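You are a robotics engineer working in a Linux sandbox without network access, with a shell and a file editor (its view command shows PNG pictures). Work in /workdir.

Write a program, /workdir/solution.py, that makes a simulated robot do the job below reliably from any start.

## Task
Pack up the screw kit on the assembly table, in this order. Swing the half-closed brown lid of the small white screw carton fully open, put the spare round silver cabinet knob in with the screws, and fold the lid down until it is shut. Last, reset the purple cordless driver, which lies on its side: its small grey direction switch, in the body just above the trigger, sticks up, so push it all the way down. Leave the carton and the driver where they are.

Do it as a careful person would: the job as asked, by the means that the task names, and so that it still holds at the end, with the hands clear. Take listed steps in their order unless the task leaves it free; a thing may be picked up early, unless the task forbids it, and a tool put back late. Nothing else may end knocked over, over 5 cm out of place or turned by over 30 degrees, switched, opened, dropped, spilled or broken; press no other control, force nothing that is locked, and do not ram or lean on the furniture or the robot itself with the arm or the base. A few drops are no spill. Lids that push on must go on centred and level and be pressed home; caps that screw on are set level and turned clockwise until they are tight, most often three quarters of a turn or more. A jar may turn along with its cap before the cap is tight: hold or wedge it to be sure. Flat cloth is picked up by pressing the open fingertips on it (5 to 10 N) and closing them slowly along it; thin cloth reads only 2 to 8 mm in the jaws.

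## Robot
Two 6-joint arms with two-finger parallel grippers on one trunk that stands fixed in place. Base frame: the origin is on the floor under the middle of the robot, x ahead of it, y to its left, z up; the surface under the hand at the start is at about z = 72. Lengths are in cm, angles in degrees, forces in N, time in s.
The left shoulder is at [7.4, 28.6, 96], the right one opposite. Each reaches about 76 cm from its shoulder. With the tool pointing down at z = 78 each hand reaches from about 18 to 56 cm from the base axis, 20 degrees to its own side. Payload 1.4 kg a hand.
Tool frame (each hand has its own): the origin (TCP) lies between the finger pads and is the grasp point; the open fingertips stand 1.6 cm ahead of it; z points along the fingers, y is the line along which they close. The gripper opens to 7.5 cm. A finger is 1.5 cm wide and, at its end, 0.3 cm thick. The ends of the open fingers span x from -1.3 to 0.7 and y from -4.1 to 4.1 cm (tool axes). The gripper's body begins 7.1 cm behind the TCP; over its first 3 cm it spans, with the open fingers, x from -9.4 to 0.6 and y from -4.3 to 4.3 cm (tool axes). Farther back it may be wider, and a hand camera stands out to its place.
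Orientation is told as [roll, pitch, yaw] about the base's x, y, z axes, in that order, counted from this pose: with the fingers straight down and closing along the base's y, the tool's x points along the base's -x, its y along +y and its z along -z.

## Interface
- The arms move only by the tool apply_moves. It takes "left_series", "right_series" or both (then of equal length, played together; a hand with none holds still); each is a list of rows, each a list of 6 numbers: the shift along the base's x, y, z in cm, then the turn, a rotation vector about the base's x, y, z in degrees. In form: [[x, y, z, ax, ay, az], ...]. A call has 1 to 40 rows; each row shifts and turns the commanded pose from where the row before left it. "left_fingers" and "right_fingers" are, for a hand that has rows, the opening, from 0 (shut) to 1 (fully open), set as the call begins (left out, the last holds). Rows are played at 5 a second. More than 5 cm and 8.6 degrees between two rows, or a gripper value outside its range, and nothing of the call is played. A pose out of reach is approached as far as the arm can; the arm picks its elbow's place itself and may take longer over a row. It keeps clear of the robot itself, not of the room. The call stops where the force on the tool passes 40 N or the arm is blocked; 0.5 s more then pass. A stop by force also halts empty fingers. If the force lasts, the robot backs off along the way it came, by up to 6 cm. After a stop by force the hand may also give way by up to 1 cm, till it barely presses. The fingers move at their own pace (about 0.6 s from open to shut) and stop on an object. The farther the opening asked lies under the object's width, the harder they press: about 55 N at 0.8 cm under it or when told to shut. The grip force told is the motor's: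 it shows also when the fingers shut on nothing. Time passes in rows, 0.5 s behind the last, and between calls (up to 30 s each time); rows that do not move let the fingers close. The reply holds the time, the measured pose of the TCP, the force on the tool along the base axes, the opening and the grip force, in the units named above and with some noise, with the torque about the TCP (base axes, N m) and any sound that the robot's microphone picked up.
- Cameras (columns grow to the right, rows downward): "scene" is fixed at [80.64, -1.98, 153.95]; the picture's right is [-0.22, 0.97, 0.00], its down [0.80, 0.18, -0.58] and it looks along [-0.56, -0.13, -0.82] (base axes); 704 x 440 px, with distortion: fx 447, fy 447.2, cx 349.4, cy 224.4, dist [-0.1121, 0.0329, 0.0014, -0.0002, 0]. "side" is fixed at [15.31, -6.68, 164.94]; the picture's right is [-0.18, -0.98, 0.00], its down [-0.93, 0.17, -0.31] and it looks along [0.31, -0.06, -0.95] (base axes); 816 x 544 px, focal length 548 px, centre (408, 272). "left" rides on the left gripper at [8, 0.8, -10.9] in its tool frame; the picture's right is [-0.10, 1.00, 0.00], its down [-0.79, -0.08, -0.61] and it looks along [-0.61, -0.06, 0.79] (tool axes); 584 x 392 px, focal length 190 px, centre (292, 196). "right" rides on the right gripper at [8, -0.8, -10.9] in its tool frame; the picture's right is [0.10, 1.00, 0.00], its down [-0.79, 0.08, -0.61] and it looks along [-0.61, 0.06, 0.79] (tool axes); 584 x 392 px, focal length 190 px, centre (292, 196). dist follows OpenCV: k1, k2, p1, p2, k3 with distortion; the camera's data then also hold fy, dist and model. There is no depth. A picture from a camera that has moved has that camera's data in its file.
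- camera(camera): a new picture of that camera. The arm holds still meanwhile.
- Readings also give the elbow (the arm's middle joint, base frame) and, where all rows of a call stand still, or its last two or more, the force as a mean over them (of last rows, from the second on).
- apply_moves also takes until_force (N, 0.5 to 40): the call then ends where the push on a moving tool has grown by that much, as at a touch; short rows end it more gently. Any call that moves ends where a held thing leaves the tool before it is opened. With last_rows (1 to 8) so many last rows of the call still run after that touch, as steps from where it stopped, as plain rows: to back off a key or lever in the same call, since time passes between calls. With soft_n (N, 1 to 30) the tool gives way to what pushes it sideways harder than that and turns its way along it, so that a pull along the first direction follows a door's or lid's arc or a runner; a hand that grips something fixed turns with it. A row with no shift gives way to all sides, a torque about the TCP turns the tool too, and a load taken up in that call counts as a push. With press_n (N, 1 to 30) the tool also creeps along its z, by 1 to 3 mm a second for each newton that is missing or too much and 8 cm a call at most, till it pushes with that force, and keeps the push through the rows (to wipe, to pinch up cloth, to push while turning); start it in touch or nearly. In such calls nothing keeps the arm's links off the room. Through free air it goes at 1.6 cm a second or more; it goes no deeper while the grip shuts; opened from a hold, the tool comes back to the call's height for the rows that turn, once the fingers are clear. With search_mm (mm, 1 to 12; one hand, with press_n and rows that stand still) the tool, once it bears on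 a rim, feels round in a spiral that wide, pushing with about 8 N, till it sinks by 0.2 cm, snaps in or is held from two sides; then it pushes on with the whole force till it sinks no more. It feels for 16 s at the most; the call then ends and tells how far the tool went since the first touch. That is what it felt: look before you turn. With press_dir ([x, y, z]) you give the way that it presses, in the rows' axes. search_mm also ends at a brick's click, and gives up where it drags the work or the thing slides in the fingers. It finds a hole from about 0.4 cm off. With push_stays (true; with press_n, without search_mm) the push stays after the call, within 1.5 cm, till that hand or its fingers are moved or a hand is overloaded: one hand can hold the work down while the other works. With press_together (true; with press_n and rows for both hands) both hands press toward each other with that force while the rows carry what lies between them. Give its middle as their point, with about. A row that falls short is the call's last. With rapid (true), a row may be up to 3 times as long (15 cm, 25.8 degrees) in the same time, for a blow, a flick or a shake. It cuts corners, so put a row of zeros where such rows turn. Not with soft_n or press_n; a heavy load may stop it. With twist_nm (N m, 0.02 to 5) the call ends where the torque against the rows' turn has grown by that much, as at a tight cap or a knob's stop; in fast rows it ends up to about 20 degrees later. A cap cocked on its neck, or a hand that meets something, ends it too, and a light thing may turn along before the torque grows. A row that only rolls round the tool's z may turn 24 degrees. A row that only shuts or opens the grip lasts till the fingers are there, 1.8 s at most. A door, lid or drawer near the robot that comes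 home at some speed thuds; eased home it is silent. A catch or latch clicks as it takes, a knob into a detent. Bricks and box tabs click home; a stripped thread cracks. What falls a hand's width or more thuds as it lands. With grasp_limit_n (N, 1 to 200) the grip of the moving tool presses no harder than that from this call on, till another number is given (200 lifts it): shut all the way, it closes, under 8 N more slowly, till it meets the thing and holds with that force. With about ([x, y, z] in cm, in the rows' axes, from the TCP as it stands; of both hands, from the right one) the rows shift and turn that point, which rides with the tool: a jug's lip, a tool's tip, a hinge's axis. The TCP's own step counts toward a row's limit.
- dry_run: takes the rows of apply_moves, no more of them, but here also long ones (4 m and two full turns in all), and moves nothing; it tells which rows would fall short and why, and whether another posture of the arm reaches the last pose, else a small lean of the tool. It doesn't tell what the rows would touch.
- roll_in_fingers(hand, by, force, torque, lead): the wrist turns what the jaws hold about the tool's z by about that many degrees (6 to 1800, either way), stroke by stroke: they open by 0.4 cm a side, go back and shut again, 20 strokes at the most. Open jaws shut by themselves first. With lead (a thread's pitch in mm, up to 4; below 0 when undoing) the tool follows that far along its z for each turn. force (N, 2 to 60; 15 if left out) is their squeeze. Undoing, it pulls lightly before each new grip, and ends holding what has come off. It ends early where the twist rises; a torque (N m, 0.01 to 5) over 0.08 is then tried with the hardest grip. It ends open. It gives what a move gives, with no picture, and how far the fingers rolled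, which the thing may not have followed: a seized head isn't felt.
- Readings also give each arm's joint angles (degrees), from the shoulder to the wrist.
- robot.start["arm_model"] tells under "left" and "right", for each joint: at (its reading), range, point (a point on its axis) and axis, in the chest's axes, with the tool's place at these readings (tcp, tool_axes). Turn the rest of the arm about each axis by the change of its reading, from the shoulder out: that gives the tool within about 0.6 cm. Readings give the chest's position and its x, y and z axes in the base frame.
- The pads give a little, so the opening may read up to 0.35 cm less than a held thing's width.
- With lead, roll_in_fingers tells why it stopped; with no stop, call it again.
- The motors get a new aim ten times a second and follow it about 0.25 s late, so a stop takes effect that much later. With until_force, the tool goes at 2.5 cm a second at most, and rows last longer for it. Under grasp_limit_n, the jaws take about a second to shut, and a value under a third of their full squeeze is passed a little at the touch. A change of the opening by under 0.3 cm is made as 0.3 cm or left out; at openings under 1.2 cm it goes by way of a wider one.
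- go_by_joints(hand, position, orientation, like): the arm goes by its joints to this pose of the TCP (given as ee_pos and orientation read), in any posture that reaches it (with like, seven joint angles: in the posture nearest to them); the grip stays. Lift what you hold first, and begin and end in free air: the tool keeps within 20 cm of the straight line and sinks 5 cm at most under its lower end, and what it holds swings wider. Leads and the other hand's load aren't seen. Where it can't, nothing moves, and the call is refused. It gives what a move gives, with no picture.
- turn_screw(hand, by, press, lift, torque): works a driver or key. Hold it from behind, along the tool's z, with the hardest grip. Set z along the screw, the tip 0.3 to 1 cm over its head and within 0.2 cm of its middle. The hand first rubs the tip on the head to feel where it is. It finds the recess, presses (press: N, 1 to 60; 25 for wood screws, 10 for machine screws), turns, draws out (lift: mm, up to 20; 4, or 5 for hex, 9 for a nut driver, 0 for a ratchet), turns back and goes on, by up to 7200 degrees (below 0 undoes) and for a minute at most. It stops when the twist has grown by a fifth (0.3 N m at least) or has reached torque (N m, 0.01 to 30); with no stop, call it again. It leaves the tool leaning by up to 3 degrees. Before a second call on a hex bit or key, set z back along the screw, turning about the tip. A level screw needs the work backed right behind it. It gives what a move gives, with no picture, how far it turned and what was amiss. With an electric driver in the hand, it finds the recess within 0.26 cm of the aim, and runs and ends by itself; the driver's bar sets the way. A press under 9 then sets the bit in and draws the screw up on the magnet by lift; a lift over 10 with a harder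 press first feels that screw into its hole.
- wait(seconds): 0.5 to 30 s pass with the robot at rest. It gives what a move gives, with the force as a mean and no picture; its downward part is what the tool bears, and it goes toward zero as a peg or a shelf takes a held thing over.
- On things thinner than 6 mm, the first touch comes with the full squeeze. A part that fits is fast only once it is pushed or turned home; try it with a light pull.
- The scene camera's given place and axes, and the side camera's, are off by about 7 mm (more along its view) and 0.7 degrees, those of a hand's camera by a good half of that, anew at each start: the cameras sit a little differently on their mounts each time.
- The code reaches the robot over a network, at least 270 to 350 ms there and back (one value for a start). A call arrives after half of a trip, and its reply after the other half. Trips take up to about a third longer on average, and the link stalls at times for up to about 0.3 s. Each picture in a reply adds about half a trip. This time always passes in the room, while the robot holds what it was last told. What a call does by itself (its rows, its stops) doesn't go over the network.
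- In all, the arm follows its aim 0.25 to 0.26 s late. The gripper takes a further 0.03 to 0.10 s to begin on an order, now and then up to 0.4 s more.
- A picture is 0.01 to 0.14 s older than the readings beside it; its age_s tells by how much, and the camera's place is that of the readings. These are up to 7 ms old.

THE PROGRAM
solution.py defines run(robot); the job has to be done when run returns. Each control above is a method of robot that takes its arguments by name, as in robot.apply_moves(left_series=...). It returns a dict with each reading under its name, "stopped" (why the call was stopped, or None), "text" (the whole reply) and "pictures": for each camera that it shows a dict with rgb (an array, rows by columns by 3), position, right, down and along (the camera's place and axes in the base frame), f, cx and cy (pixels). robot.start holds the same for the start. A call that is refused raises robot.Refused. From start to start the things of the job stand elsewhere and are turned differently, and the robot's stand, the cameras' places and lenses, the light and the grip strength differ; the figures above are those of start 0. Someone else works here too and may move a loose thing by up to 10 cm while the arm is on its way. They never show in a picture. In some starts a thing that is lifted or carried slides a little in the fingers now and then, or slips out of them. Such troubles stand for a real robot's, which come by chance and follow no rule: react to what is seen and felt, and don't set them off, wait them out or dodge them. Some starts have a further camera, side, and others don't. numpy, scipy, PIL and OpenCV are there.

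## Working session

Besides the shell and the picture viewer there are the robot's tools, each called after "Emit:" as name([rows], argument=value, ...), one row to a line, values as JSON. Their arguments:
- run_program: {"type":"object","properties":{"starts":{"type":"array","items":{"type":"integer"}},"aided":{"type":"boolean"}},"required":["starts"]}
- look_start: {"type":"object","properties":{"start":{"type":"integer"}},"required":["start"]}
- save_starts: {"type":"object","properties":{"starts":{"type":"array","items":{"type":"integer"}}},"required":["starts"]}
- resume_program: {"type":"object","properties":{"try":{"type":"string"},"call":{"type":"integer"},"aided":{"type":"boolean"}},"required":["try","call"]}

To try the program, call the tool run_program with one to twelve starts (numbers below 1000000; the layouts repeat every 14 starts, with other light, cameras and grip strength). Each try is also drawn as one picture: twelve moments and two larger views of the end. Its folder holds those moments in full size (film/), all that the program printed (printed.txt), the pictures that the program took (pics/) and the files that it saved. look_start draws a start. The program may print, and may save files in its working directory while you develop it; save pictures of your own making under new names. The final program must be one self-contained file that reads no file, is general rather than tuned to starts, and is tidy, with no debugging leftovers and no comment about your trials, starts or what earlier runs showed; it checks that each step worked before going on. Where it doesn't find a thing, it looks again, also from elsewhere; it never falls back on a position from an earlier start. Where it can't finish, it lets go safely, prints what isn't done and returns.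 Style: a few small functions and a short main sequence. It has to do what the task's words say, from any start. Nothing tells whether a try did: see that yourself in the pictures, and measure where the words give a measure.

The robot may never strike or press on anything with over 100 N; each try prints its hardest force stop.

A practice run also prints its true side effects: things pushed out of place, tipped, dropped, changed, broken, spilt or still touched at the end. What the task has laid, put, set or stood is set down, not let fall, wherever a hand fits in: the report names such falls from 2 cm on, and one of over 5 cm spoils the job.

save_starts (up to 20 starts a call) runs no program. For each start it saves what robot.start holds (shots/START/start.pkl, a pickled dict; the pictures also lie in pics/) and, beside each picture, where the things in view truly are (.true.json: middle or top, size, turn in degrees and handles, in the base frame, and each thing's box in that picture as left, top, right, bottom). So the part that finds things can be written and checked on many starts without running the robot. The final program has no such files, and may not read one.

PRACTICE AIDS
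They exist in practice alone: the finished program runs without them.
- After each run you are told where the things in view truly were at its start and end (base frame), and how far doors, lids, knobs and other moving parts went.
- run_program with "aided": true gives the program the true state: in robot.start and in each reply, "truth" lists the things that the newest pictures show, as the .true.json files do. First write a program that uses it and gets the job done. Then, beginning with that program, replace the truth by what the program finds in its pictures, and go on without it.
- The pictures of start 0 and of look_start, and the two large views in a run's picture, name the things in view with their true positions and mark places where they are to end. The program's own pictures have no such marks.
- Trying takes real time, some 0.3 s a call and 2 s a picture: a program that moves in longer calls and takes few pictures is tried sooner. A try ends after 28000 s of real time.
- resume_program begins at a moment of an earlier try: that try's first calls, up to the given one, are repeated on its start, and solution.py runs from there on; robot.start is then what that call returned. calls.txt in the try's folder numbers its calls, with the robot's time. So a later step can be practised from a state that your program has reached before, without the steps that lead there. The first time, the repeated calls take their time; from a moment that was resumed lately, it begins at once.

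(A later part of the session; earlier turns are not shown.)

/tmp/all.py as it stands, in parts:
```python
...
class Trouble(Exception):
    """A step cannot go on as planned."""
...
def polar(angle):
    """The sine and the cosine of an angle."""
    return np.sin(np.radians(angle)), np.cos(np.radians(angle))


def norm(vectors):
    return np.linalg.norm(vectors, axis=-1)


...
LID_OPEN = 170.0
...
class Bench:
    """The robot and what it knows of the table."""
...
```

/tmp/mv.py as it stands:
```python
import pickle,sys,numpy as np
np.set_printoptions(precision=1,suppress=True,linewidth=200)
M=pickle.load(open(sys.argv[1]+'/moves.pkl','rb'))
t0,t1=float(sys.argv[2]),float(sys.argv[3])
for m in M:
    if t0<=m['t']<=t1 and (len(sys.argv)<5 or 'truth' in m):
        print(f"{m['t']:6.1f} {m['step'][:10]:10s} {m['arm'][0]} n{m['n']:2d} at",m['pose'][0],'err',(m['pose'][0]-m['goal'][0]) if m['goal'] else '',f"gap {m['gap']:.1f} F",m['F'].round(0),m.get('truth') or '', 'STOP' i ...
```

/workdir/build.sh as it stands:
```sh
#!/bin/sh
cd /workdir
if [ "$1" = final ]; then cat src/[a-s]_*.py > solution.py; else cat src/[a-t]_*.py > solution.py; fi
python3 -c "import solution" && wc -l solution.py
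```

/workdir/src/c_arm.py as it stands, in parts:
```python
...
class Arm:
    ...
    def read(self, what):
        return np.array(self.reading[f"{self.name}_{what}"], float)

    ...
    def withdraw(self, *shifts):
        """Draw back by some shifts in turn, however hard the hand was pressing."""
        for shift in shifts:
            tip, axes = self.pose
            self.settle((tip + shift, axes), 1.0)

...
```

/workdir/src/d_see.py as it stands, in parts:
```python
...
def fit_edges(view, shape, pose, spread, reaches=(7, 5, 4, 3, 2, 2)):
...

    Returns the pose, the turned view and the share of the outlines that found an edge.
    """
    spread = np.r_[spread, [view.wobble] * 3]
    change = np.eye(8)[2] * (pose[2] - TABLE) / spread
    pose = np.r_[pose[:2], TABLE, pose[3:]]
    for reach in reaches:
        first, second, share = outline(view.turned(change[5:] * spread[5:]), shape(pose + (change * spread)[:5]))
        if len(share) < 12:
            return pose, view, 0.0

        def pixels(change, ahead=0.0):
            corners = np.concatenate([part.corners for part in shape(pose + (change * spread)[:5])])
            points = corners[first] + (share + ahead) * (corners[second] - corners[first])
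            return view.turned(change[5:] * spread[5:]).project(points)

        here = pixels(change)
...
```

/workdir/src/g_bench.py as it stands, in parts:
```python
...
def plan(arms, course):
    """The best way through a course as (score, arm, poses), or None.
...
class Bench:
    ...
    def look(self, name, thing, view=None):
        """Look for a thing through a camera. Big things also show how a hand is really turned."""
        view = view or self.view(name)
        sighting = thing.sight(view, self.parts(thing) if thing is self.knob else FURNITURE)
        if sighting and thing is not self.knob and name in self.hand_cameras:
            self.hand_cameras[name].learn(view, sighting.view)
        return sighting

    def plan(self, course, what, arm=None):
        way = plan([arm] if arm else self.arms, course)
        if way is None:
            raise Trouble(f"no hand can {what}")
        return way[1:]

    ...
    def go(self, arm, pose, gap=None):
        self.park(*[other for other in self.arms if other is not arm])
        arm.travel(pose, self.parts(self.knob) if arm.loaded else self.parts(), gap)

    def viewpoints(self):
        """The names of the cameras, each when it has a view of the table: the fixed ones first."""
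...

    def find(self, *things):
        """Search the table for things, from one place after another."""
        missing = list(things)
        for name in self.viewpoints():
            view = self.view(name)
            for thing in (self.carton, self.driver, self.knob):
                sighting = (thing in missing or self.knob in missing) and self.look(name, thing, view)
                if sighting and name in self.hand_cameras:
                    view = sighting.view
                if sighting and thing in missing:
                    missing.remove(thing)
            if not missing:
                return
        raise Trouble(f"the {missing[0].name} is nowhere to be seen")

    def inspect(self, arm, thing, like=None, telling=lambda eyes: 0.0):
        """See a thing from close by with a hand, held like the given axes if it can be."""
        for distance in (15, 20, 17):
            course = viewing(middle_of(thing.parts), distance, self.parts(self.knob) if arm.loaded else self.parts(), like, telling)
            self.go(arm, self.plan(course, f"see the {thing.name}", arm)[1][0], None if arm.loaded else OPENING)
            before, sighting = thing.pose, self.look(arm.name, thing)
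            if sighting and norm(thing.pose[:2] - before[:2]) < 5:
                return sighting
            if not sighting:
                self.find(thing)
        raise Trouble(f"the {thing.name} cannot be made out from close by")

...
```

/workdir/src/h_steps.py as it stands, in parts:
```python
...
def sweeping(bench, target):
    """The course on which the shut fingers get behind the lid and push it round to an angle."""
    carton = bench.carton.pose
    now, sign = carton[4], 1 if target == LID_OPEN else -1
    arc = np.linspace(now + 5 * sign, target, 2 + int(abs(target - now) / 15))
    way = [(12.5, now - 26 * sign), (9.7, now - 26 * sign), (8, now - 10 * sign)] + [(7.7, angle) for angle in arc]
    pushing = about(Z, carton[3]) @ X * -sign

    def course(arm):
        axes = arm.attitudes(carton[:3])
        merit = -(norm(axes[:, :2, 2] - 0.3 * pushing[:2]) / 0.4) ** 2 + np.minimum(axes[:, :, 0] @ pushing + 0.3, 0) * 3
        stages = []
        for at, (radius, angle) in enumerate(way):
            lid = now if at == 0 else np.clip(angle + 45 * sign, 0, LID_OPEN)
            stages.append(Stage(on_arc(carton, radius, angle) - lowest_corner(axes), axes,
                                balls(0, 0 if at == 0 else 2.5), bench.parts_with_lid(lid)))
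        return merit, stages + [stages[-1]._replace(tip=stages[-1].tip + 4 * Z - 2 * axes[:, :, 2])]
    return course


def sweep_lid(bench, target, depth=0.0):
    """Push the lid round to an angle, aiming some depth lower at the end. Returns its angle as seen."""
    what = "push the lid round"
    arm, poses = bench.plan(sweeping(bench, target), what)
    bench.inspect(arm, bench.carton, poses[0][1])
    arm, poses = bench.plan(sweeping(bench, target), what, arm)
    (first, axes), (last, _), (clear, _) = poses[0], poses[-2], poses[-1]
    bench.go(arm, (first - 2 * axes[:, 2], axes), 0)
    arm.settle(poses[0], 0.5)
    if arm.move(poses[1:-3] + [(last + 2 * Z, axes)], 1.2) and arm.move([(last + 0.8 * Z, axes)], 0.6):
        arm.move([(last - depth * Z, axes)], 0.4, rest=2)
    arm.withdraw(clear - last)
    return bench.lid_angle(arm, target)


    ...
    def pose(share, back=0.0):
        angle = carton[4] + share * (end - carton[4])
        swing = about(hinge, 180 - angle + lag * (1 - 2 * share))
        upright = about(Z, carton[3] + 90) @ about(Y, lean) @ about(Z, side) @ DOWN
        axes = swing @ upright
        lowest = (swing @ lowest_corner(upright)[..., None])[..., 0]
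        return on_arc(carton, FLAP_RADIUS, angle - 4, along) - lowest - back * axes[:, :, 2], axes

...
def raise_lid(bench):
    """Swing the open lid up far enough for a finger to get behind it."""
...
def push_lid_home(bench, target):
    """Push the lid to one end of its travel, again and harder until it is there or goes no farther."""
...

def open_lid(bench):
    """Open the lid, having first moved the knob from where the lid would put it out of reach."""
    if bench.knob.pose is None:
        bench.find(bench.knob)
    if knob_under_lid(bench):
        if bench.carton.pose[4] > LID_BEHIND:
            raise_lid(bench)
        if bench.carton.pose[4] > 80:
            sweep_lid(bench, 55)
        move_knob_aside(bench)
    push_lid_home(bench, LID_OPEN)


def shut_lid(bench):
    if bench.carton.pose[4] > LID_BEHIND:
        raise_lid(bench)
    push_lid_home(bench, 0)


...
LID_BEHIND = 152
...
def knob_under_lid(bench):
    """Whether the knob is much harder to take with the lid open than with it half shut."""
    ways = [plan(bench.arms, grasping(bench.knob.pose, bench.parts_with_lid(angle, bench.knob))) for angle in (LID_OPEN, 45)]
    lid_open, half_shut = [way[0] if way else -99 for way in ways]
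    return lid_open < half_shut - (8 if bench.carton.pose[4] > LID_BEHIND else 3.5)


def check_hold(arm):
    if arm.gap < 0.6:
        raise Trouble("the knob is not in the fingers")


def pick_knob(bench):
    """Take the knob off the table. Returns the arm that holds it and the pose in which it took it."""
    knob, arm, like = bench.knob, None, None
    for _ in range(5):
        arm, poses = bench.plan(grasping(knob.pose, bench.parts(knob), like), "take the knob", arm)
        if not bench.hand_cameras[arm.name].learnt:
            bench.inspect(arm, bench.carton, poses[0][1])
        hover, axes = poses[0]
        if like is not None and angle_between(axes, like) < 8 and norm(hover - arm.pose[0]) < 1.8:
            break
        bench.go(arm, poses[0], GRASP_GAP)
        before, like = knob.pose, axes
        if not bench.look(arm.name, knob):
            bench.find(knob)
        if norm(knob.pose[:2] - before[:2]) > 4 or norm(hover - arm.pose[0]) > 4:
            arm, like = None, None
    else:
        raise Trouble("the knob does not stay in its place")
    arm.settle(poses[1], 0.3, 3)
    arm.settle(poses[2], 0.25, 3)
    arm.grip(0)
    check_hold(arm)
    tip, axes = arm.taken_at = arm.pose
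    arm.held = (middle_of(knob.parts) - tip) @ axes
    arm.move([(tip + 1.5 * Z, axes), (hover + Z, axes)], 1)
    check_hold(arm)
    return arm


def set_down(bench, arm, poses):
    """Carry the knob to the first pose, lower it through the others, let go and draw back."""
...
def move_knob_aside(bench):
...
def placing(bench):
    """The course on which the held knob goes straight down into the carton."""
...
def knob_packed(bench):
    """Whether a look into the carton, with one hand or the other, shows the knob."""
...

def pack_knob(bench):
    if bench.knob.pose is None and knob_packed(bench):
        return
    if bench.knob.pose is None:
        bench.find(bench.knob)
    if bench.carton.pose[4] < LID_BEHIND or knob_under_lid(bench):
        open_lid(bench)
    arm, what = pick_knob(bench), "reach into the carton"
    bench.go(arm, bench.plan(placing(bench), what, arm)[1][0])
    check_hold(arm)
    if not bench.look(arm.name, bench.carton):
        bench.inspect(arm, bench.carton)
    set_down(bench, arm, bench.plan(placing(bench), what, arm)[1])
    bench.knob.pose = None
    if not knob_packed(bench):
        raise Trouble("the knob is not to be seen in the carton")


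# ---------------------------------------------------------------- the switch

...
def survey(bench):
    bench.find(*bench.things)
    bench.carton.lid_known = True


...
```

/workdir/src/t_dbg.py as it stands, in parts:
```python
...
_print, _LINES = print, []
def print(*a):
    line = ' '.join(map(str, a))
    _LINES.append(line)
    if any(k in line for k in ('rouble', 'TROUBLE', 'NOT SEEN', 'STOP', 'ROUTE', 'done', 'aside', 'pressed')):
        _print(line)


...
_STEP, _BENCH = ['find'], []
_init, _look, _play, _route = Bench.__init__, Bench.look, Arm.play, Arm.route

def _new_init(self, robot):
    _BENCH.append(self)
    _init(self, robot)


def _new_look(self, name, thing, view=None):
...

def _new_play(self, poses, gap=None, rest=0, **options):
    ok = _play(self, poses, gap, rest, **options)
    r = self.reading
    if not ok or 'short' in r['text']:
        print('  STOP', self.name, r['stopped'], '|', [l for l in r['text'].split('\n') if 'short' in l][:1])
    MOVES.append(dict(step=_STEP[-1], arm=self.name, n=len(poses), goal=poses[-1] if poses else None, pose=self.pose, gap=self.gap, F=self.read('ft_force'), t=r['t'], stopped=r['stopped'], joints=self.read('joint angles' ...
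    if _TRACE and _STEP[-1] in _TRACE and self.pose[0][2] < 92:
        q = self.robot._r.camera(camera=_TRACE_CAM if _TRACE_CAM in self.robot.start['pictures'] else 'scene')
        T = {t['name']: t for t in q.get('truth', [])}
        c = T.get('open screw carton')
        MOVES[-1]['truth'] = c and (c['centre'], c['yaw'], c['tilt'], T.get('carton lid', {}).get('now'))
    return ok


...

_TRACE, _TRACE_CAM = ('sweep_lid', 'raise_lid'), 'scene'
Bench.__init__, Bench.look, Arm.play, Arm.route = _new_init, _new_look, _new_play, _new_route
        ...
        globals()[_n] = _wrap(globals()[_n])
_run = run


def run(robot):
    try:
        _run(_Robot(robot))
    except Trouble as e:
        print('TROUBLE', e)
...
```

```bash
cd /workdir && python3 - <<'E'
s=open('src/t_dbg.py').read()
s=s.replace("""def _new_play(self, poses, gap=None, rest=0, **options):
""","""def _new_play(self, poses, gap=None, rest=0, **options):
    if _TRACE and _STEP[-1] in _TRACE and len(poses) > 12 and gap is None and self.gap < 1:
        return all(_new_play(self, poses[i:i + 2]) for i in range(0, len(poses), 2))
""")
s=s.replace("_run = run\n","""_run = run
if _ONLY_OPEN:
    def _run(robot):
        b = Bench(robot)
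        survey(b)
        push_lid_home(b, LID_OPEN)
""")
s=s.replace("_TRACE, _TRACE_CAM =","_ONLY_OPEN = True\n_TRACE, _TRACE_CAM =")
open('src/t_dbg.py','w').write(s)
E
./build.sh
```

```text
1395 solution.py
```

Emit:
run_program(starts=[108], aided=true)

```text
start 108: the program ran to its end; ended at 60 s after 43 calls; force stops 0; side effects: none; picture: runs/019_start108/film.png
truly, at the start (base frame, cm): carton lid middle [42.3, -6.7, 83.1], turned to 39.8 degrees (shut 0.0, open 170.0); cabinet knob middle [59.6, 13.3, 73.3], turned -138.0 degrees; open screw carton middle [43.1, -6.9, 75.7], turned 168.0 degrees; cordless driver direction switch middle [62.2, -16.0, 75.5], slid to 0.8 (shut 0.0, open 0.8); carcass screw middle [41.8, -6.8, 72.8], turned 166.0 degrees; carcass screw middle [43.2, -2.4, 72.8], turned 175.0 degrees; battery pack middle [59.0, -29.7, 75.7], turned -18.0 degrees; cordless driver middle [63.5, -19.2, 75.2], turned -18.0 degrees; cordless driver trigger middle [64.4, -18.3, 75.1], slid to -0.0 (shut 0.0, open 0.8)
truly, at the end (base frame, cm): carton lid middle [31.9, -4.2, 80.6], turned to 170.0 degrees (shut 0.0, open 170.0); cabinet knob middle [59.6, 13.3, 73.3], turned -138.0 degrees; open screw carton middle [42.0, -6.6, 75.7], turned 167.0 degrees; cordless driver direction switch middle [62.2, -16.0, 75.5], slid to 0.8 (shut 0.0, open 0.8); carcass screw middle [42.4, -8.8, 72.8], turned 168.0 degrees; carcass screw middle [40.7, -6.5, 72.8], turned 165.0 degrees; carcass screw middle [43.4, -4.8, 72.8], turned 172.0 degrees; carcass screw middle [42.2, -2.1, 72.8], turned 174.0 degrees; battery pack middle [59.0, -29.7, 75.7], turned -18.0 degrees; cordless driver middle [63.5, -19.2, 75.2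], turned -18.0 degrees; cordless driver trigger middle [64.4, -18.3, 75.1], slid to -0.0 (shut 0.0, open 0.8); battery release button middle [64.5, -31.7, 75.7], turned to -0.0 degrees (shut 0.0, open 10.0); cordless driver chuck middle [74.5, -16.5, 74.9], turned to -0.0 degrees (shut 0.0, open 360.0)
truly, parts that move: carton lid turns from 0 (shut) to 170 (open) degrees: 39.8 at the start, 39.8 to 170 on the way, 170 at the end; cordless driver direction switch slides from 0 (shut) to 8 (open) mm: 8 at the start, 8 to 8 on the way, 8 at the end; cordless driver trigger slides from 0 (shut) to 8 (open) mm: -0 at the start, -0 to -0 on the way, -0 at the end; battery release button turns from 0 (shut) to 10 (open) degrees: -0 at the start, -0 to -0 on the way, -0 at the end; cordless driver chuck turns from 0 (shut) to 360 (open) degrees: -0 at the start, -0 to -0 on the way, -0 at the end
  #1 scene carton NOT SEEN []
```

```bash
cd /workdir && for d in runs/019_*; do echo $d; python3 /tmp/mv.py $d 0 300 t | cut -c8-; ls $d/pics | head -40 | tr '\n' ' '; python3 -c "
import pickle,numpy as np
M=pickle.load(open('$d/moves.pkl','rb')); print(M[7]['pose'][1].T.round(2))"; done
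```

```text
runs/019_start108
sweep_lid  r n 8 at [50.2 -8.  85. ] err [ 0.6 -0.   0.5] gap 0.0 F [-1.  0.  1.] ([43.1, -6.9, 75.7], 168.0, 0, 39.8) 
sweep_lid  r n 3 at [49.1 -7.7 82.3] err [-0.2 -0.2 -0.3] gap 0.0 F [7. 1. 1.] ([43.1, -6.9, 75.7], 168.0, 0, 39.8) 
sweep_lid  r n 2 at [47.2 -7.2 81.2] err [-0.2 -0.1 -0.9] gap 0.0 F [12.  2. -0.] ([43.0, -6.9, 75.7], 168.0, 0, 40.6) 
sweep_lid  r n 2 at [46.  -6.7 82.5] err [0.2 0.  0. ] gap 0.0 F [ 9.  2. -0.] ([42.7, -6.7, 75.8], 168.0, 0, 48.9) 
sweep_lid  r n 2 at [44.2 -6.4 83.6] err [-0.  0. -0.] gap 0.0 F [ 9.  2. -1.] ([42.0, -6.7, 75.7], 166.0, 0, 58.5) 
sweep_lid  r n 2 at [42.8 -6.2 85. ] err [-0.  -0.1 -0.1] gap 0.0 F [ 9.  1. -1.] ([42.0, -6.7, 75.7], 166.0, 0, 68.0) 
sweep_lid  r n 2 at [41.4 -5.8 86.4] err [0.  0.  0.2] gap 0.0 F [4. 1. 1.] ([42.0, -6.7, 75.7], 166.0, 0, 76.8) 
sweep_lid  r n 2 at [39.5 -5.5 87.1] err [-0.2 -0.  -0. ] gap 0.0 F [ 6.  1. -0.] ([42.0, -6.7, 75.7], 166.0, 0, 87.8) 
sweep_lid  r n 2 at [38.  -5.1 87.4] err [ 0.1 -0.   0. ] gap 0.0 F [ 6.  1. -0.] ([42.0, -6.7, 75.7], 166.0, 0, 96.8) 
sweep_lid  r n 2 at [36.1 -4.8 87.4] err [ 0.  -0.1  0. ] gap 0.0 F [-2. -0. -1.] ([42.0, -6.7, 75.7], 166.0, 0, 108.0) 
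sweep_lid  r n 2 at [34.2 -4.3 86.7] err [-0.1  0.1 -0. ] gap 0.0 F [ 5.  2. -1.] ([42.0, -6.7, 75.7], 166.0, 0, 119.2) 
sweep_lid  r n 2 at [32.8 -4.  85.9] err [0.1 0.  0.1] gap 0.0 F [ 5.  1. -1.] ([42.0, -6.7, 75.7], 166.0, 0, 128.5) 
sweep_lid  r n 2 at [31.4 -3.7 84.4] err [ 0.   0.1 -0. ] gap 0.0 F [3. 1. 0.] ([42.0, -6.7, 75.7], 166.0, 0, 142.1) 
sweep_lid  r n 2 at [29.9 -3.4 83.1] err [-0.1  0.1  0. ] gap 0.0 F [ 3.  2. -1.] ([42.0, -6.7, 75.7], 166.0, 0, 156.1) 
sweep_lid  r n 3 at [30.  -3.3 82.6] err [0.1 0.2 0.7] gap 0.0 F [0. 1. 2.] ([42.0, -6.7, 75.7], 166.0, 0, 158.4) 
sweep_lid  r n 6 at [29.7 -3.4 80.5] err [-0.2  0.1  0.2] gap 0.0 F [-2. -0.  2.] ([41.8, -6.6, 76.1], 166.0, 4, 170.0) 
sweep_lid  r n 6 at [29.6 -4.2 85.6] err [-0.5 -0.2 -0.8] gap 0.0 F [ 0.  0. -2.] ([42.0, -6.6, 75.7], 167.0, 0, 170.0) 
sweep_lid  r n 7 at [ 42.5 -16.7  87. ] err [ 0.5 -0.2  0.4] gap 7.5 F [-5.  1.  1.] ([42.0, -6.6, 75.7], 167.0, 0, 170.0) 
000_left.json 000_left.png 000_right.json 000_right.png 000_scene.json 000_scene.png 000_side.json 000_side.png 005_scene.json 005_scene.png 006_side.json 006_side.png 009_right.json 009_right.png 011_scene.json 011_scene.png 013_scene.json 013_scene.png 015_scene.json 015_scene.png 017_scene.json 017_scene.png 019_scene.json 019_scene.png 021_scene.json 021_scene.png 023_scene.json 023_scene.png 025_scene.json 025_scene.png 027_scene.json 027_scene.png 029_scene.json 029_scene.png 031_scene.json 031_scene.png 033_scene.json 033_scene.png 035_scene.json 035_scene.png [[-0.35  0.87  0.34]
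 [ 0.92  0.4  -0.06]
 [-0.19  0.29 -0.94]]
```

```bash
cd /workdir && python3 - <<'E'
s=open('src/h_steps.py').read()
s=s.replace("""    arc = np.linspace(now + 5 * sign, target, 2 + int(abs(target - now) / 15))
    way = [(12.5, now - 26 * sign), (9.7, now - 26 * sign), (8, now - 10 * sign)] + [(7.7, angle) for angle in arc]
""","""    arc = np.linspace(now - 22 * sign, target, 4 + int(abs(target - now) / 15))
    # While the lid overhangs the fingers they rise with its edge, or they would drag the carton.
    radii = 7.7 + 1.3 * np.maximum(sign * polar(arc)[1], 0) ** 2
    way = [(12.5, now - 26 * sign), (9.7, now - 26 * sign), *zip(radii, arc)]
""")
s=s.replace("    arm.withdraw(clear - last)\n","    arm.withdraw(2 * Z, clear - last - 2 * Z)\n")
open('src/h_steps.py','w').write(s)
s=open('src/t_dbg.py').read()
s=s.replace("if _TRACE and _STEP[-1] in _TRACE and len(poses) > 12","if False and _STEP[-1] in _TRACE and len(poses) > 12")
open('src/t_dbg.py','w').write(s)
E
./build.sh
```

```text
1397 solution.py
```

Emit:
run_program(starts=[108,106,11], aided=true)

```text
start 108: the program ran to its end; ended at 49 s after 25 calls; force stops 0; side effects: none; picture: runs/020_start108/film.png
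truly, at the start (base frame, cm): carton lid middle [42.3, -6.7, 83.1], turned to 39.8 degrees (shut 0.0, open 170.0); cabinet knob middle [59.6, 13.3, 73.3], turned -138.0 degrees; open screw carton middle [43.1, -6.9, 75.7], turned 168.0 degrees; cordless driver direction switch middle [62.2, -16.0, 75.5], slid to 0.8 (shut 0.0, open 0.8); carcass screw middle [41.8, -6.8, 72.8], turned 166.0 degrees; carcass screw middle [43.2, -2.4, 72.8], turned 175.0 degrees; battery pack middle [59.0, -29.7, 75.7], turned -18.0 degrees; cordless driver middle [63.5, -19.2, 75.2], turned -18.0 degrees; cordless driver trigger middle [64.4, -18.3, 75.1], slid to -0.0 (shut 0.0, open 0.8)
truly, at the end (base frame, cm): carton lid middle [32.2, -3.9, 80.6], turned to 170.0 degrees (shut 0.0, open 170.0); cabinet knob middle [59.6, 13.3, 73.3], turned -138.0 degrees; open screw carton middle [42.1, -6.9, 75.7], turned 163.0 degrees; cordless driver direction switch middle [62.2, -16.0, 75.5], slid to 0.8 (shut 0.0, open 0.8); carcass screw middle [40.8, -6.7, 72.8], turned 161.0 degrees; carcass screw middle [43.7, -5.2, 72.8], turned 169.0 degrees; carcass screw middle [42.6, -2.5, 72.8], turned 170.0 degrees; battery pack middle [59.0, -29.7, 75.7], turned -18.0 degrees; cordless driver middle [63.5, -19.2, 75.2], turned -18.0 degrees; cordless driver trigger middle [64.4, -18.3, 75.1], slid to -0.0 (shut 0.0, open 0.8); battery release button middle [64.5, -31.7, 75.7], turned to -0.0 degrees (shut 0.0, open 10.0); cordless driver chuck middle [74.5, -16.5, 74.9], turned to -0.0 degrees (shut 0.0, open 360.0)
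truly, parts that move: carton lid turns from 0 (shut) to 170 (open) degrees: 39.8 at the start, 39.8 to 170 on the way, 170 at the end; cordless driver direction switch slides from 0 (shut) to 8 (open) mm: 8 at the start, 8 to 8 on the way, 8 at the end; cordless driver trigger slides from 0 (shut) to 8 (open) mm: -0 at the start, -0 to -0 on the way, -0 at the end; battery release button turns from 0 (shut) to 10 (open) degrees: -0 at the start, -0 to -0 on the way, -0 at the end; cordless driver chuck turns from 0 (shut) to 360 (open) degrees: -0 at the start, -0 to -0 on the way, -0 at the end
  #1 scene carton NOT SEEN []

start 106: the program ran to its end; ended at 49 s after 24 calls; force stops 0; side effects: none; picture: runs/020_start106/film.png
truly, at the start (base frame, cm): carton lid middle [37.4, -3.4, 83.1], turned to 39.8 degrees (shut 0.0, open 170.0); cabinet knob middle [60.7, -2.7, 73.3], turned 149.0 degrees; open screw carton middle [37.7, -4.1, 75.7], turned 114.0 degrees; cordless driver direction switch middle [62.2, -16.0, 75.5], slid to 0.8 (shut 0.0, open 0.8); carcass screw middle [34.3, -7.1, 72.8], turned 121.0 degrees; carcass screw middle [36.2, -5.7, 72.8], turned 116.0 degrees; carcass screw middle [37.0, -2.9, 72.8], turned 112.0 degrees; carcass screw middle [41.3, -1.5, 72.8], turned 121.0 degrees; battery pack middle [59.0, -29.7, 75.7], turned -18.0 degrees; cordless driver middle [63.5, -19.2, 75.2], turned -18.0 degrees; cordless driver trigger middle [64.4, -18.3, 75.1], slid to -0.0 (shut 0.0, open 0.8)
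truly, at the end (base frame, cm): carton lid middle [33.1, 5.7, 80.6], turned to 170.0 degrees (shut 0.0, open 170.0); cabinet knob middle [60.7, -2.7, 73.3], turned 149.0 degrees; open screw carton middle [37.4, -3.7, 75.7], turned 115.0 degrees; cordless driver direction switch middle [62.2, -16.0, 75.5], slid to 0.8 (shut 0.0, open 0.8); carcass screw middle [34.1, -6.8, 72.8], turned 122.0 degrees; carcass screw middle [35.9, -5.4, 72.8], turned 117.0 degrees; carcass screw middle [36.7, -2.6, 72.8], turned 113.0 degrees; carcass screw middle [39.8, -3.7, 72.8], turned 121.0 degrees; carcass screw middle [41.1, -1.1, 72.8], turned 122.0 degrees; cordless driver middle [63.5, -19.2, 75.2], turned -18.0 degrees; cordless driver trigger middle [64.4, -18.3, 75.1], slid to -0.0 (shut 0.0, open 0.8); battery pack middle [59.0, -29.7, 75.7], turned -18.0 degrees; battery release button middle [64.5, -31.7, 75.7], turned to -0.0 degrees (shut 0.0, open 10.0)
truly, parts that move: carton lid turns from 0 (shut) to 170 (open) degrees: 39.8 at the start, 39.8 to 170 on the way, 170 at the end; cordless driver direction switch slides from 0 (shut) to 8 (open) mm: 8 at the start, 8 to 8 on the way, 8 at the end; cordless driver trigger slides from 0 (shut) to 8 (open) mm: -0 at the start, -0 to -0 on the way, -0 at the end; battery release button turns from 0 (shut) to 10 (open) degrees: -0 at the start, -0 to -0 on the way, -0 at the end; cordless driver chuck turns from 0 (shut) to 360 (open) degrees: -0 at the start, -0 to -0 on the way, -0 at the end

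start 11: the program ran to its end; ended at 60 s after 29 calls; force stops 0; side effects: none; picture: runs/020_start11/film.png
truly, at the start (base frame, cm): carton lid middle [44.9, -11.9, 83.1], turned to 39.8 degrees (shut 0.0, open 170.0); cabinet knob middle [46.5, 8.3, 73.3], turned 146.0 degrees; open screw carton middle [44.1, -12.1, 75.7], turned 11.0 degrees; cordless driver direction switch middle [62.2, -16.0, 75.5], slid to 0.8 (shut 0.0, open 0.8); carcass screw middle [41.9, -8.2, 72.8], turned 18.0 degrees; carcass screw middle [42.8, -10.3, 72.8], turned 13.0 degrees; carcass screw middle [45.9, -16.2, 72.8], turned 19.0 degrees; carcass screw middle [45.4, -11.7, 72.8], turned 9.0 degrees; battery pack middle [59.0, -29.8, 75.7], turned -18.0 degrees
truly, at the end (base frame, cm): carton lid middle [54.3, -10.0, 80.6], turned to 170.0 degrees (shut 0.0, open 170.0); cabinet knob middle [46.5, 8.3, 73.3], turned 146.0 degrees; open screw carton middle [44.1, -12.1, 75.7], turned 12.0 degrees; cordless driver direction switch middle [62.2, -16.0, 75.5], slid to 0.8 (shut 0.0, open 0.8); carcass screw middle [42.9, -10.3, 72.8], turned 13.0 degrees; carcass screw middle [43.6, -14.4, 72.8], turned 17.0 degrees; carcass screw middle [45.4, -11.7, 72.8], turned 9.0 degrees; carcass screw middle [42.0, -8.2, 72.8], turned 18.0 degrees; carcass screw middle [45.9, -16.2, 72.8], turned 19.0 degrees; cordless driver middle [63.4, -19.2, 75.2], turned -18.0 degrees; cordless driver trigger middle [64.4, -18.4, 75.1], slid to -0.0 (shut 0.0, open 0.8); battery pack middle [59.0, -29.8, 75.7], turned -18.0 degrees; battery release button middle [64.5, -31.8, 75.7], turned to -0.0 degrees (shut 0.0, open 10.0); cordless driver chuck middle [74.5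, -16.5, 74.9], turned to -0.0 degrees (shut 0.0, open 360.0); driver bit middle [72.5, 12.5, 72.3], turned 138.0 degrees
truly, parts that move: carton lid turns from 0 (shut) to 170 (open) degrees: 39.8 at the start, 39.8 to 170 on the way, 170 at the end; cordless driver direction switch slides from 0 (shut) to 8 (open) mm: 8 at the start, 8 to 8 on the way, 8 at the end; cordless driver trigger slides from 0 (shut) to 8 (open) mm: -0 at the start, -0 to -0 on the way, -0 at the end; battery release button turns from 0 (shut) to 10 (open) degrees: -0 at the start, -0 to -0 on the way, -0 at the end; cordless driver chuck turns from 0 (shut) to 360 (open) degrees: -0 at the start, -0 to -0 on the way, -0 at the end
  #1 scene knob NOT SEEN [1.   0.38 0.36]
```

```bash
cd /workdir && for d in runs/020_*; do echo $d; python3 /tmp/mv.py $d 0 300 t | cut -c18-; done
```

```text
runs/020_start106
 r n 6 at [ 40.3 -10.8  84.6] err [-0.   0.2  0.1] gap 0.0 F [-4.  1. -0.] ([37.7, -4.1, 75.7], 114.0, 0, 39.8) 
 r n 3 at [ 40.4 -10.4  82.8] err [0.4 0.  0.2] gap 0.0 F [-1. -0.  2.] ([37.7, -4.1, 75.7], 114.0, 0, 39.8) 
 r n24 at [32.   7.6 82.8] err [-0.3 -0.2 -0.1] gap 0.0 F [-2. -2.  1.] ([37.4, -3.8, 75.7], 113.0, 0, 160.3) 
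 r n 2 at [32.5  7.8 81.9] err [0.1 0.1 0.2] gap 0.0 F [-6. -5.  1.] ([37.4, -3.8, 75.7], 113.0, 0, 166.9) 
 r n 5 at [32.6  8.4 80.8] err [0.2 0.6 0.7] gap 0.0 F [-1. -1.  2.] ([37.3, -3.5, 76.1], 113.0, 4, 170.0) 
 r n 2 at [32.1  8.  81.2] err [-0.5 -0.4 -1.7] gap 0.0 F [-0. -1. -2.] ([37.4, -3.6, 76.0], 115.0, 2, 170.0) 
 r n 2 at [32.5  8.1 82.6] err [-0.1 -0.3 -0.2] gap 0.0 F [ 0.  1. -2.] ([37.4, -3.7, 75.7], 115.0, 0, 170.0) 
 r n 4 at [32.8  7.6 86.4] err [-0.   0.1 -0.1] gap 0.0 F [-1. -0. -2.] ([37.4, -3.7, 75.7], 115.0, 0, 170.0) 
 r n 7 at [32.7 -6.5 90.8] err [0.4 0.1 0.6] gap 7.5 F [5. 3. 1.] ([37.4, -3.7, 75.7], 115.0, 0, 170.0) 
runs/020_start108
 r n10 at [49.9 -8.6 84.5] err [0.4 0.1 0.6] gap 0.0 F [-0. -1.  1.] ([43.1, -6.9, 75.7], 168.0, 0, 39.8) 
 r n 3 at [49.3 -8.3 82. ] err [ 0.1 -0.3 -0. ] gap 0.0 F [ 0. -0.  1.] ([43.1, -6.9, 75.7], 168.0, 0, 39.8) 
 r n24 at [29.4 -4.5 81.7] err [-0.3  0.1 -0.8] gap 0.0 F [ 4.  1. -0.] ([42.2, -7.0, 75.7], 162.0, 0, 165.6) 
 r n 1 at [29.7 -4.5 81.4] err [-0.1  0.1  0. ] gap 0.0 F [ 6.  2. -2.] ([42.2, -7.0, 75.7], 162.0, 0, 167.7) 
 r n 4 at [30.  -4.4 80.6] err [0.2 0.2 0.8] gap 0.0 F [ 0. -1.  2.] ([42.1, -7.0, 75.9], 162.0, 2, 170.0) 
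 r n 2 at [29.6 -4.6 81.6] err [-0.4 -0.3 -1.1] gap 0.0 F [ 1.  0. -2.] ([42.1, -6.9, 75.7], 163.0, 0, 170.0) 
 r n 2 at [30.  -4.3 82.8] err [0.  0.  0.2] gap 0.0 F [ 2.  0. -2.] ([42.1, -6.9, 75.7], 163.0, 0, 170.0) 
 r n 4 at [30.1 -5.  86.4] err [-0.2  0.  -0.3] gap 0.0 F [-1.  0. -2.] ([42.1, -6.9, 75.7], 163.0, 0, 170.0) 
 r n 7 at [ 40.6 -16.1  88.5] err [0.3 0.  0.6] gap 7.5 F [-2.  1. -0.] ([42.1, -6.9, 75.7], 163.0, 0, 170.0) 
runs/020_start11
 r n40 at [ 36.8 -13.3  84.5] err [ 0.3  0.4 -0.1] gap 0.0 F [2. 0. 1.] ([44.1, -12.1, 75.7], 11.0, 0, 39.8) 
 r n 2 at [ 37.4 -13.8  83.1] err [ 0.2 -0.   0.4] gap 0.0 F [1. 1. 3.] ([44.1, -12.1, 75.7], 11.0, 0, 39.8) 
 r n24 at [ 56.3 -11.4  82.6] err [-0.5 -0.1 -0.3] gap 0.0 F [-7. -3.  0.] ([44.1, -12.1, 75.7], 12.0, 0, 159.0) 
 r n 2 at [ 56.9 -11.2  81.9] err [0.1 0.1 0.2] gap 0.0 F [-4.  1.  1.] ([44.1, -12.1, 75.7], 12.0, 0, 166.6) 
 r n 5 at [ 57.6 -11.1  81.1] err [0.8 0.2 0.9] gap 0.0 F [ 1. -0.  3.] ([44.3, -12.1, 76.0], 12.0, 3, 170.0) 
 r n 2 at [ 57.2 -11.3  81.3] err [-0.5 -0.2 -1.8] gap 0.0 F [ 1.  0. -3.] ([44.2, -12.1, 75.8], 12.0, 1, 170.0) 
 r n 2 at [ 56.8 -11.3  82.4] err [-0.8 -0.2 -0.7] gap 0.0 F [-0. -0. -2.] ([44.1, -12.1, 75.7], 12.0, 0, 170.0) 
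 r n 2 at [ 57.9 -10.9  83.7] err [0.3 0.2 0.6] gap 0.0 F [ 5.  2. -0.] ([44.1, -12.1, 75.7], 12.0, 0, 170.0) 
 r n 4 at [ 57.1 -11.1  87. ] err [-0.1 -0.2 -0.6] gap 0.0 F [ 1. -0. -2.] ([44.1, -12.1, 75.7], 12.0, 0, 170.0) 
 r n 6 at [ 42.8 -12.   92. ] err [0.4 0.1 1. ] gap 7.5 F [4. 2. 1.] ([44.1, -12.1, 75.7], 12.0, 0, 170.0) 
```

```bash
cd /workdir && python3 - <<'E'
s=open('src/g_bench.py').read()
old=s[s.index("    def find(self, *things):"):s.index("    def inspect(")]
new='''    def search(self, *things):
        """Search the table for things, from one place after another. Returns those not found."""
        missing = list(things)
        for name in self.viewpoints():
            view = self.view(name)
            for thing in (self.carton, self.driver, self.knob):
                sighting = (thing in missing or self.knob in missing) and self.look(name, thing, view)
                if sighting and name in self.hand_cameras:
                    view = sighting.view
                if sighting and thing in missing:
                    missing.remove(thing)
            if not missing:
                break
        return missing

    def find(self, *things):
        for thing in self.search(*things):
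            raise Trouble(f"the {thing.name} is nowhere to be seen")

'''
s=s.replace(old,new)
open('src/g_bench.py','w').write(s)

s=open('src/h_steps.py').read()
s=s.replace('''def check_hold(arm):''','''def find_knob(bench):
    """Search for the knob, if need be also under the open lid."""
    if bench.carton.pose[4] <= LID_BEHIND:
        bench.find(bench.knob)
    elif bench.search(bench.knob):
        bench.knob.pose = None
        raise_lid(bench)
        bench.find(bench.knob)


def check_hold(arm):''')
s=s.replace('''        if not bench.look(arm.name, knob):
            bench.find(knob)
        if norm(knob.pose[:2]''','''        if not bench.look(arm.name, knob) and bench.search(knob):
            knob.pose = None
            raise Trouble("the knob is gone from its place")
        if norm(knob.pose[:2]''')
old=s[s.index("def pack_knob(bench):"):s.index("# ---------------------------------------------------------------- the switch")]
new='''def pack_knob(bench):
    if bench.knob.pose is None and bench.carton.pose[4] > 100 and knob_packed(bench):
        return
    if bench.knob.pose is None or bench.carton.pose[4] < LID_BEHIND or knob_under_lid(bench):
        open_lid(bench)
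    arm, what = pick_knob(bench), "reach into the carton"
    bench.go(arm, bench.plan(placing(bench), what, arm)[1][0])
    check_hold(arm)
    if not bench.look(arm.name, bench.carton):
        bench.inspect(arm, bench.carton)
    set_down(bench, arm, bench.plan(placing(bench), what, arm)[1])
    bench.knob.pose = None
    if not knob_packed(bench) and not bench.search(bench.knob):
        raise Trouble("the knob has landed outside the carton")


'''
s=s.replace(old,new)
old=s[s.index("def open_lid(bench):"):s.index("def shut_lid(bench):")]
new='''def open_lid(bench):
    """Open the lid, having first moved the knob from where the lid would put it out of reach."""
    if bench.knob.pose is None:
        find_knob(bench)
    if knob_under_lid(bench):
        if bench.carton.pose[4] > LID_BEHIND:
            raise_lid(bench)
        if bench.carton.pose[4] > 80:
            sweep_lid(bench, 55)
        move_knob_aside(bench)
    if bench.carton.pose[4] < LID_OPEN - 4:
        push_lid_home(bench, LID_OPEN)


'''
s=s.replace(old,new)
open('src/h_steps.py','w').write(s)

s=open('src/t_dbg.py').read()
s=s.replace("_ONLY_OPEN = True\n_TRACE, _TRACE_CAM = ('sweep_lid', 'raise_lid'), 'scene'","_ONLY_OPEN, _NO_SIDE, _DROP = False, True, 0.5\n_TRACE, _TRACE_CAM = (), 'scene'")
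s=s.replace("    _init(self, robot)\n","    _init(self, robot)\n    _print('cameras', list(self.table_colours))\n    if _NO_SIDE:\n        self.table_colours.pop('side', None)\n")
s=s.replace("""    if False and _STEP""","""    global _DROP
    if _DROP and self.loaded and _STEP[-1] == 'pack_knob' and len(poses) > 6:
        _play(self, poses[:max(1, int(len(poses) * _DROP))])
        _DROP = 0
        _play(self, [], 5, 4)
        _play(self, [], 0, 4)
        return False
    if False and _STEP""")
s=s.replace("'aside', 'pressed')","'aside', 'pressed', 'contents')")
open('src/t_dbg.py','w').write(s)
E
./build.sh
```

```text
1421 solution.py
```

Emit:
run_program(starts=[103,108,11,100], aided=true)

```text
start 103: the program crashed; ended at 12 s after 3 calls; force stops 0; side effects: none; picture: runs/021_start103/film.png
truly, at the start (base frame, cm): carton lid middle [45.6, -9.6, 83.1], turned to 39.8 degrees (shut 0.0, open 170.0); cabinet knob middle [57.6, 3.2, 73.3], turned -168.0 degrees; open screw carton middle [45.5, -10.4, 75.7], turned 84.0 degrees; cordless driver direction switch middle [62.2, -16.0, 75.5], slid to 0.8 (shut 0.0, open 0.8); carcass screw middle [43.4, -11.0, 72.8], turned 86.0 degrees; carcass screw middle [47.5, -11.6, 72.8], turned 90.0 degrees; carcass screw middle [45.5, -9.0, 72.8], turned 82.0 degrees; carcass screw middle [50.0, -9.9, 72.8], turned 91.0 degrees; battery pack middle [59.0, -29.7, 75.7], turned -18.0 degrees; cordless driver middle [63.5, -19.2, 75.2], turned -18.0 degrees; battery release button middle [64.5, -31.7, 75.7], turned to -0.0 degrees (shut 0.0, open 10.0); cordless driver trigger middle [64.4, -18.3, 75.1], slid to -0.0 (shut 0.0, open 0.8)
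truly, at the end (base frame, cm): carton lid middle [45.6, -9.6, 83.1], turned to 39.8 degrees (shut 0.0, open 170.0); cabinet knob middle [57.6, 3.2, 73.3], turned -168.0 degrees; open screw carton middle [45.5, -10.4, 75.7], turned 84.0 degrees; cordless driver direction switch middle [62.2, -16.0, 75.5], slid to 0.8 (shut 0.0, open 0.8)
truly, parts that move: carton lid turns from 0 (shut) to 170 (open) degrees: 39.8 at the start, 39.8 to 39.8 on the way, 39.8 at the end; cordless driver direction switch slides from 0 (shut) to 8 (open) mm: 8 at the start, 8 to 8 on the way, 8 at the end; battery release button turns from 0 (shut) to 10 (open) degrees: -0 at the start, -0 to -0 on the way, -0 at the end; cordless driver trigger slides from 0 (shut) to 8 (open) mm: -0 at the start, -0 to -0 on the way, -0 at the end
cameras ['scene', 'right', 'left', 'side']
  #1 scene carton NOT SEEN []
Traceback (most recent call last):
  File "solution.py", line 1415, in run
    _run(_Robot(robot))
    ~~~~^^^^^^^^^^^^^^^
  File "solution.py", line 1272, in run
    if not attempt(bench, step):
           ~~~~~~~^^^^^^^^^^^^^
  File "solution.py", line 1260, in attempt
    step(bench)
    ~~~~^^^^^^^
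  File "solution.py", line 1247, in survey
    bench.find(*bench.things)
    ~~~~~~~~~~^^^^^^^^^^^^^^^
  File "solution.py", line 872, in find
    for thing in self.search(*things):
                 ~~~~~~~~~~~^^^^^^^^^
  File "solution.py", line 859, in search
    for name in self.viewpoints():
                ~~~~~~~~~~~~~~~^^
  File "solution.py", line 850, in viewpoints
    arm = self.arms[(point[1] < 0) != far_side]
          ~~~~~~~~~^^^^^^^^^^^^^^^^^^^^^^^^^^^^
TypeError: list indices must be integers or slices, not numpy.bool

start 108: the program crashed; ended at 12 s after 3 calls; force stops 0; side effects: none; picture: runs/021_start108/film.png
truly, at the start (base frame, cm): carton lid middle [42.3, -6.7, 83.1], turned to 39.8 degrees (shut 0.0, open 170.0); cabinet knob middle [59.6, 13.3, 73.3], turned -138.0 degrees; open screw carton middle [43.1, -6.9, 75.7], turned 168.0 degrees; cordless driver direction switch middle [62.2, -16.0, 75.5], slid to 0.8 (shut 0.0, open 0.8); carcass screw middle [41.8, -6.8, 72.8], turned 166.0 degrees; carcass screw middle [43.2, -2.4, 72.8], turned 175.0 degrees; battery pack middle [59.0, -29.7, 75.7], turned -18.0 degrees; cordless driver middle [63.5, -19.2, 75.2], turned -18.0 degrees; cordless driver trigger middle [64.4, -18.3, 75.1], slid to -0.0 (shut 0.0, open 0.8)
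truly, at the end (base frame, cm): carton lid middle [42.3, -6.7, 83.1], turned to 39.8 degrees (shut 0.0, open 170.0); cabinet knob middle [59.6, 13.3, 73.3], turned -138.0 degrees; open screw carton middle [43.1, -6.9, 75.7], turned 168.0 degrees; cordless driver direction switch middle [62.2, -16.0, 75.5], slid to 0.8 (shut 0.0, open 0.8)
truly, parts that move: carton lid turns from 0 (shut) to 170 (open) degrees: 39.8 at the start, 39.8 to 39.8 on the way, 39.8 at the end; cordless driver direction switch slides from 0 (shut) to 8 (open) mm: 8 at the start, 8 to 8 on the way, 8 at the end; cordless driver trigger slides from 0 (shut) to 8 (open) mm: -0 at the start, -0 to -0 on the way, -0 at the end
cameras ['scene', 'right', 'left', 'side']
  #1 scene carton NOT SEEN []
Traceback (most recent call last):
  File "solution.py", line 1415, in run
    _run(_Robot(robot))
    ~~~~^^^^^^^^^^^^^^^
  File "solution.py", line 1272, in run
    if not attempt(bench, step):
           ~~~~~~~^^^^^^^^^^^^^
  File "solution.py", line 1260, in attempt
    step(bench)
    ~~~~^^^^^^^
  File "solution.py", line 1247, in survey
    bench.find(*bench.things)
    ~~~~~~~~~~^^^^^^^^^^^^^^^
  File "solution.py", line 872, in find
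    for thing in self.search(*things):
                 ~~~~~~~~~~~^^^^^^^^^
  File "solution.py", line 859, in search
    for name in self.viewpoints():
                ~~~~~~~~~~~~~~~^^
  File "solution.py", line 850, in viewpoints
    arm = self.arms[(point[1] < 0) != far_side]
          ~~~~~~~~~^^^^^^^^^^^^^^^^^^^^^^^^^^^^
TypeError: list indices must be integers or slices, not numpy.bool

start 11: the program crashed; ended at 12 s after 3 calls; force stops 0; side effects: none; picture: runs/021_start11/film.png
truly, at the start (base frame, cm): carton lid middle [44.9, -11.9, 83.1], turned to 39.8 degrees (shut 0.0, open 170.0); cabinet knob middle [46.5, 8.3, 73.3], turned 146.0 degrees; open screw carton middle [44.1, -12.1, 75.7], turned 11.0 degrees; cordless driver direction switch middle [62.2, -16.0, 75.5], slid to 0.8 (shut 0.0, open 0.8); carcass screw middle [41.9, -8.2, 72.8], turned 18.0 degrees; carcass screw middle [42.8, -10.3, 72.8], turned 13.0 degrees; carcass screw middle [45.9, -16.2, 72.8], turned 19.0 degrees; carcass screw middle [45.4, -11.7, 72.8], turned 9.0 degrees; battery pack middle [59.0, -29.8, 75.7], turned -18.0 degrees
truly, at the end (base frame, cm): carton lid middle [44.9, -11.9, 83.1], turned to 39.8 degrees (shut 0.0, open 170.0); cabinet knob middle [46.5, 8.3, 73.3], turned 146.0 degrees; open screw carton middle [44.1, -12.1, 75.7], turned 11.0 degrees; cordless driver direction switch middle [62.2, -16.0, 75.5], slid to 0.8 (shut 0.0, open 0.8)
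truly, parts that move: carton lid turns from 0 (shut) to 170 (open) degrees: 39.8 at the start, 39.8 to 39.8 on the way, 39.8 at the end; cordless driver direction switch slides from 0 (shut) to 8 (open) mm: 8 at the start, 8 to 8 on the way, 8 at the end
cameras ['scene', 'right', 'left', 'side']
  #1 scene knob NOT SEEN [1.   0.38 0.36]
Traceback (most recent call last):
  File "solution.py", line 1415, in run
    _run(_Robot(robot))
    ~~~~^^^^^^^^^^^^^^^
  File "solution.py", line 1272, in run
    if not attempt(bench, step):
           ~~~~~~~^^^^^^^^^^^^^
  File "solution.py", line 1260, in attempt
    step(bench)
    ~~~~^^^^^^^
  File "solution.py", line 1247, in survey
    bench.find(*bench.things)
    ~~~~~~~~~~^^^^^^^^^^^^^^^
  File "solution.py", line 872, in find
    for thing in self.search(*things):
                 ~~~~~~~~~~~^^^^^^^^^
  File "solution.py", line 859, in search
    for name in self.viewpoints():
                ~~~~~~~~~~~~~~~^^
  File "solution.py", line 850, in viewpoints
    arm = self.arms[(point[1] < 0) != far_side]
          ~~~~~~~~~^^^^^^^^^^^^^^^^^^^^^^^^^^^^
TypeError: list indices must be integers or slices, not numpy.bool

start 100: the program crashed; ended at 113 s after 36 calls; force stops 0; side effects: stray knob was dropped, not set down; cabinet knob was let fall 13 cm into its place; picture: runs/021_start100/film.png
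truly, at the start (base frame, cm): carton lid middle [39.0, 1.0, 83.1], turned to 39.8 degrees (shut 0.0, open 170.0); cabinet knob middle [60.0, 14.6, 73.3], turned 123.0 degrees; open screw carton middle [38.8, 1.8, 75.7], turned -76.0 degrees; carcass screw middle [36.5, 2.3, 72.8], turned -70.0 degrees; carcass screw middle [34.8, -0.1, 72.8], turned -69.0 degrees; carcass screw middle [40.6, 3.1, 72.8], turned -74.0 degrees; carcass screw middle [42.6, 4.1, 72.8], turned -70.0 degrees; carcass screw middle [39.3, 0.6, 72.8], turned -78.0 degrees; battery pack middle [59.0, -29.7, 75.7], turned -18.0 degrees; cordless driver middle [63.5, -19.2, 75.2], turned -18.0 degrees; cordless driver trigger middle [64.4, -18.3, 75.1], slid to -0.0 (shut 0.0, open 0.8)
truly, at the end (base frame, cm): carton lid middle [41.4, -8.5, 80.6], turned to 170.0 degrees (shut 0.0, open 170.0); cabinet knob middle [53.4, 8.4, 73.3], turned 165.0 degrees; open screw carton middle [38.8, 1.6, 75.7], turned -76.0 degrees; cordless driver direction switch middle [62.2, -16.0, 75.5], slid to 0.8 (shut 0.0, open 0.8)
truly, parts that move: carton lid turns from 0 (shut) to 170 (open) degrees: 39.8 at the start, 39.8 to 170 on the way, 170 at the end; cordless driver trigger slides from 0 (shut) to 8 (open) mm: -0 at the start, -0 to -0 on the way, -0 at the end; cordless driver direction switch slides from 0 (shut) to 8 (open) mm: 8 at the start, 8 to 8 on the way, 8 at the end; battery release button turns from 0 (shut) to 10 (open) degrees: -0 at the start, -0 to -0 on the way, -0 at the end; cordless driver chuck turns from 0 (shut) to 360 (open) degrees: -0 at the start, -0 to -0 on the way, -0 at the end
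cameras ['scene', 'right', 'left', 'side']
Trouble: the left hand was held up on its way.
   contents 0.4
   contents 0.4
  #9 scene knob NOT SEEN [1.   0.42 0.  ]
Traceback (most recent call last):
  File "solution.py", line 1415, in run
    _run(_Robot(robot))
    ~~~~^^^^^^^^^^^^^^^
  File "solution.py", line 1272, in run
    if not attempt(bench, step):
           ~~~~~~~^^^^^^^^^^^^^
  File "solution.py", line 1260, in attempt
    step(bench)
    ~~~~^^^^^^^
  File "solution.py", line 1390, in g
    r = f(*a, **k)
  File "solution.py", line 1166, in pack_knob
    open_lid(bench)
    ~~~~~~~~^^^^^^^
  File "solution.py", line 991, in open_lid
    find_knob(bench)
    ~~~~~~~~~^^^^^^^
  File "solution.py", line 1049, in find_knob
    elif bench.search(bench.knob):
         ~~~~~~~~~~~~^^^^^^^^^^^^
  File "solution.py", line 859, in search
    for name in self.viewpoints():
                ~~~~~~~~~~~~~~~^^
  File "solution.py", line 850, in viewpoints
    arm = self.arms[(point[1] < 0) != far_side]
          ~~~~~~~~~^^^^^^^^^^^^^^^^^^^^^^^^^^^^
TypeError: list indices must be integers or slices, not numpy.bool
```

```bash
cd /workdir && sed -i 's/arm = self.arms\[(point\[1\] < 0) != far_side\]/arm = self.arms[int((point[1] < 0) != far_side)]/' src/g_bench.py && sed -i 's/if len(share) < 12:/if len(share) < 8:/' src/d_see.py && ./build.sh
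```

```text
1421 solution.py
```

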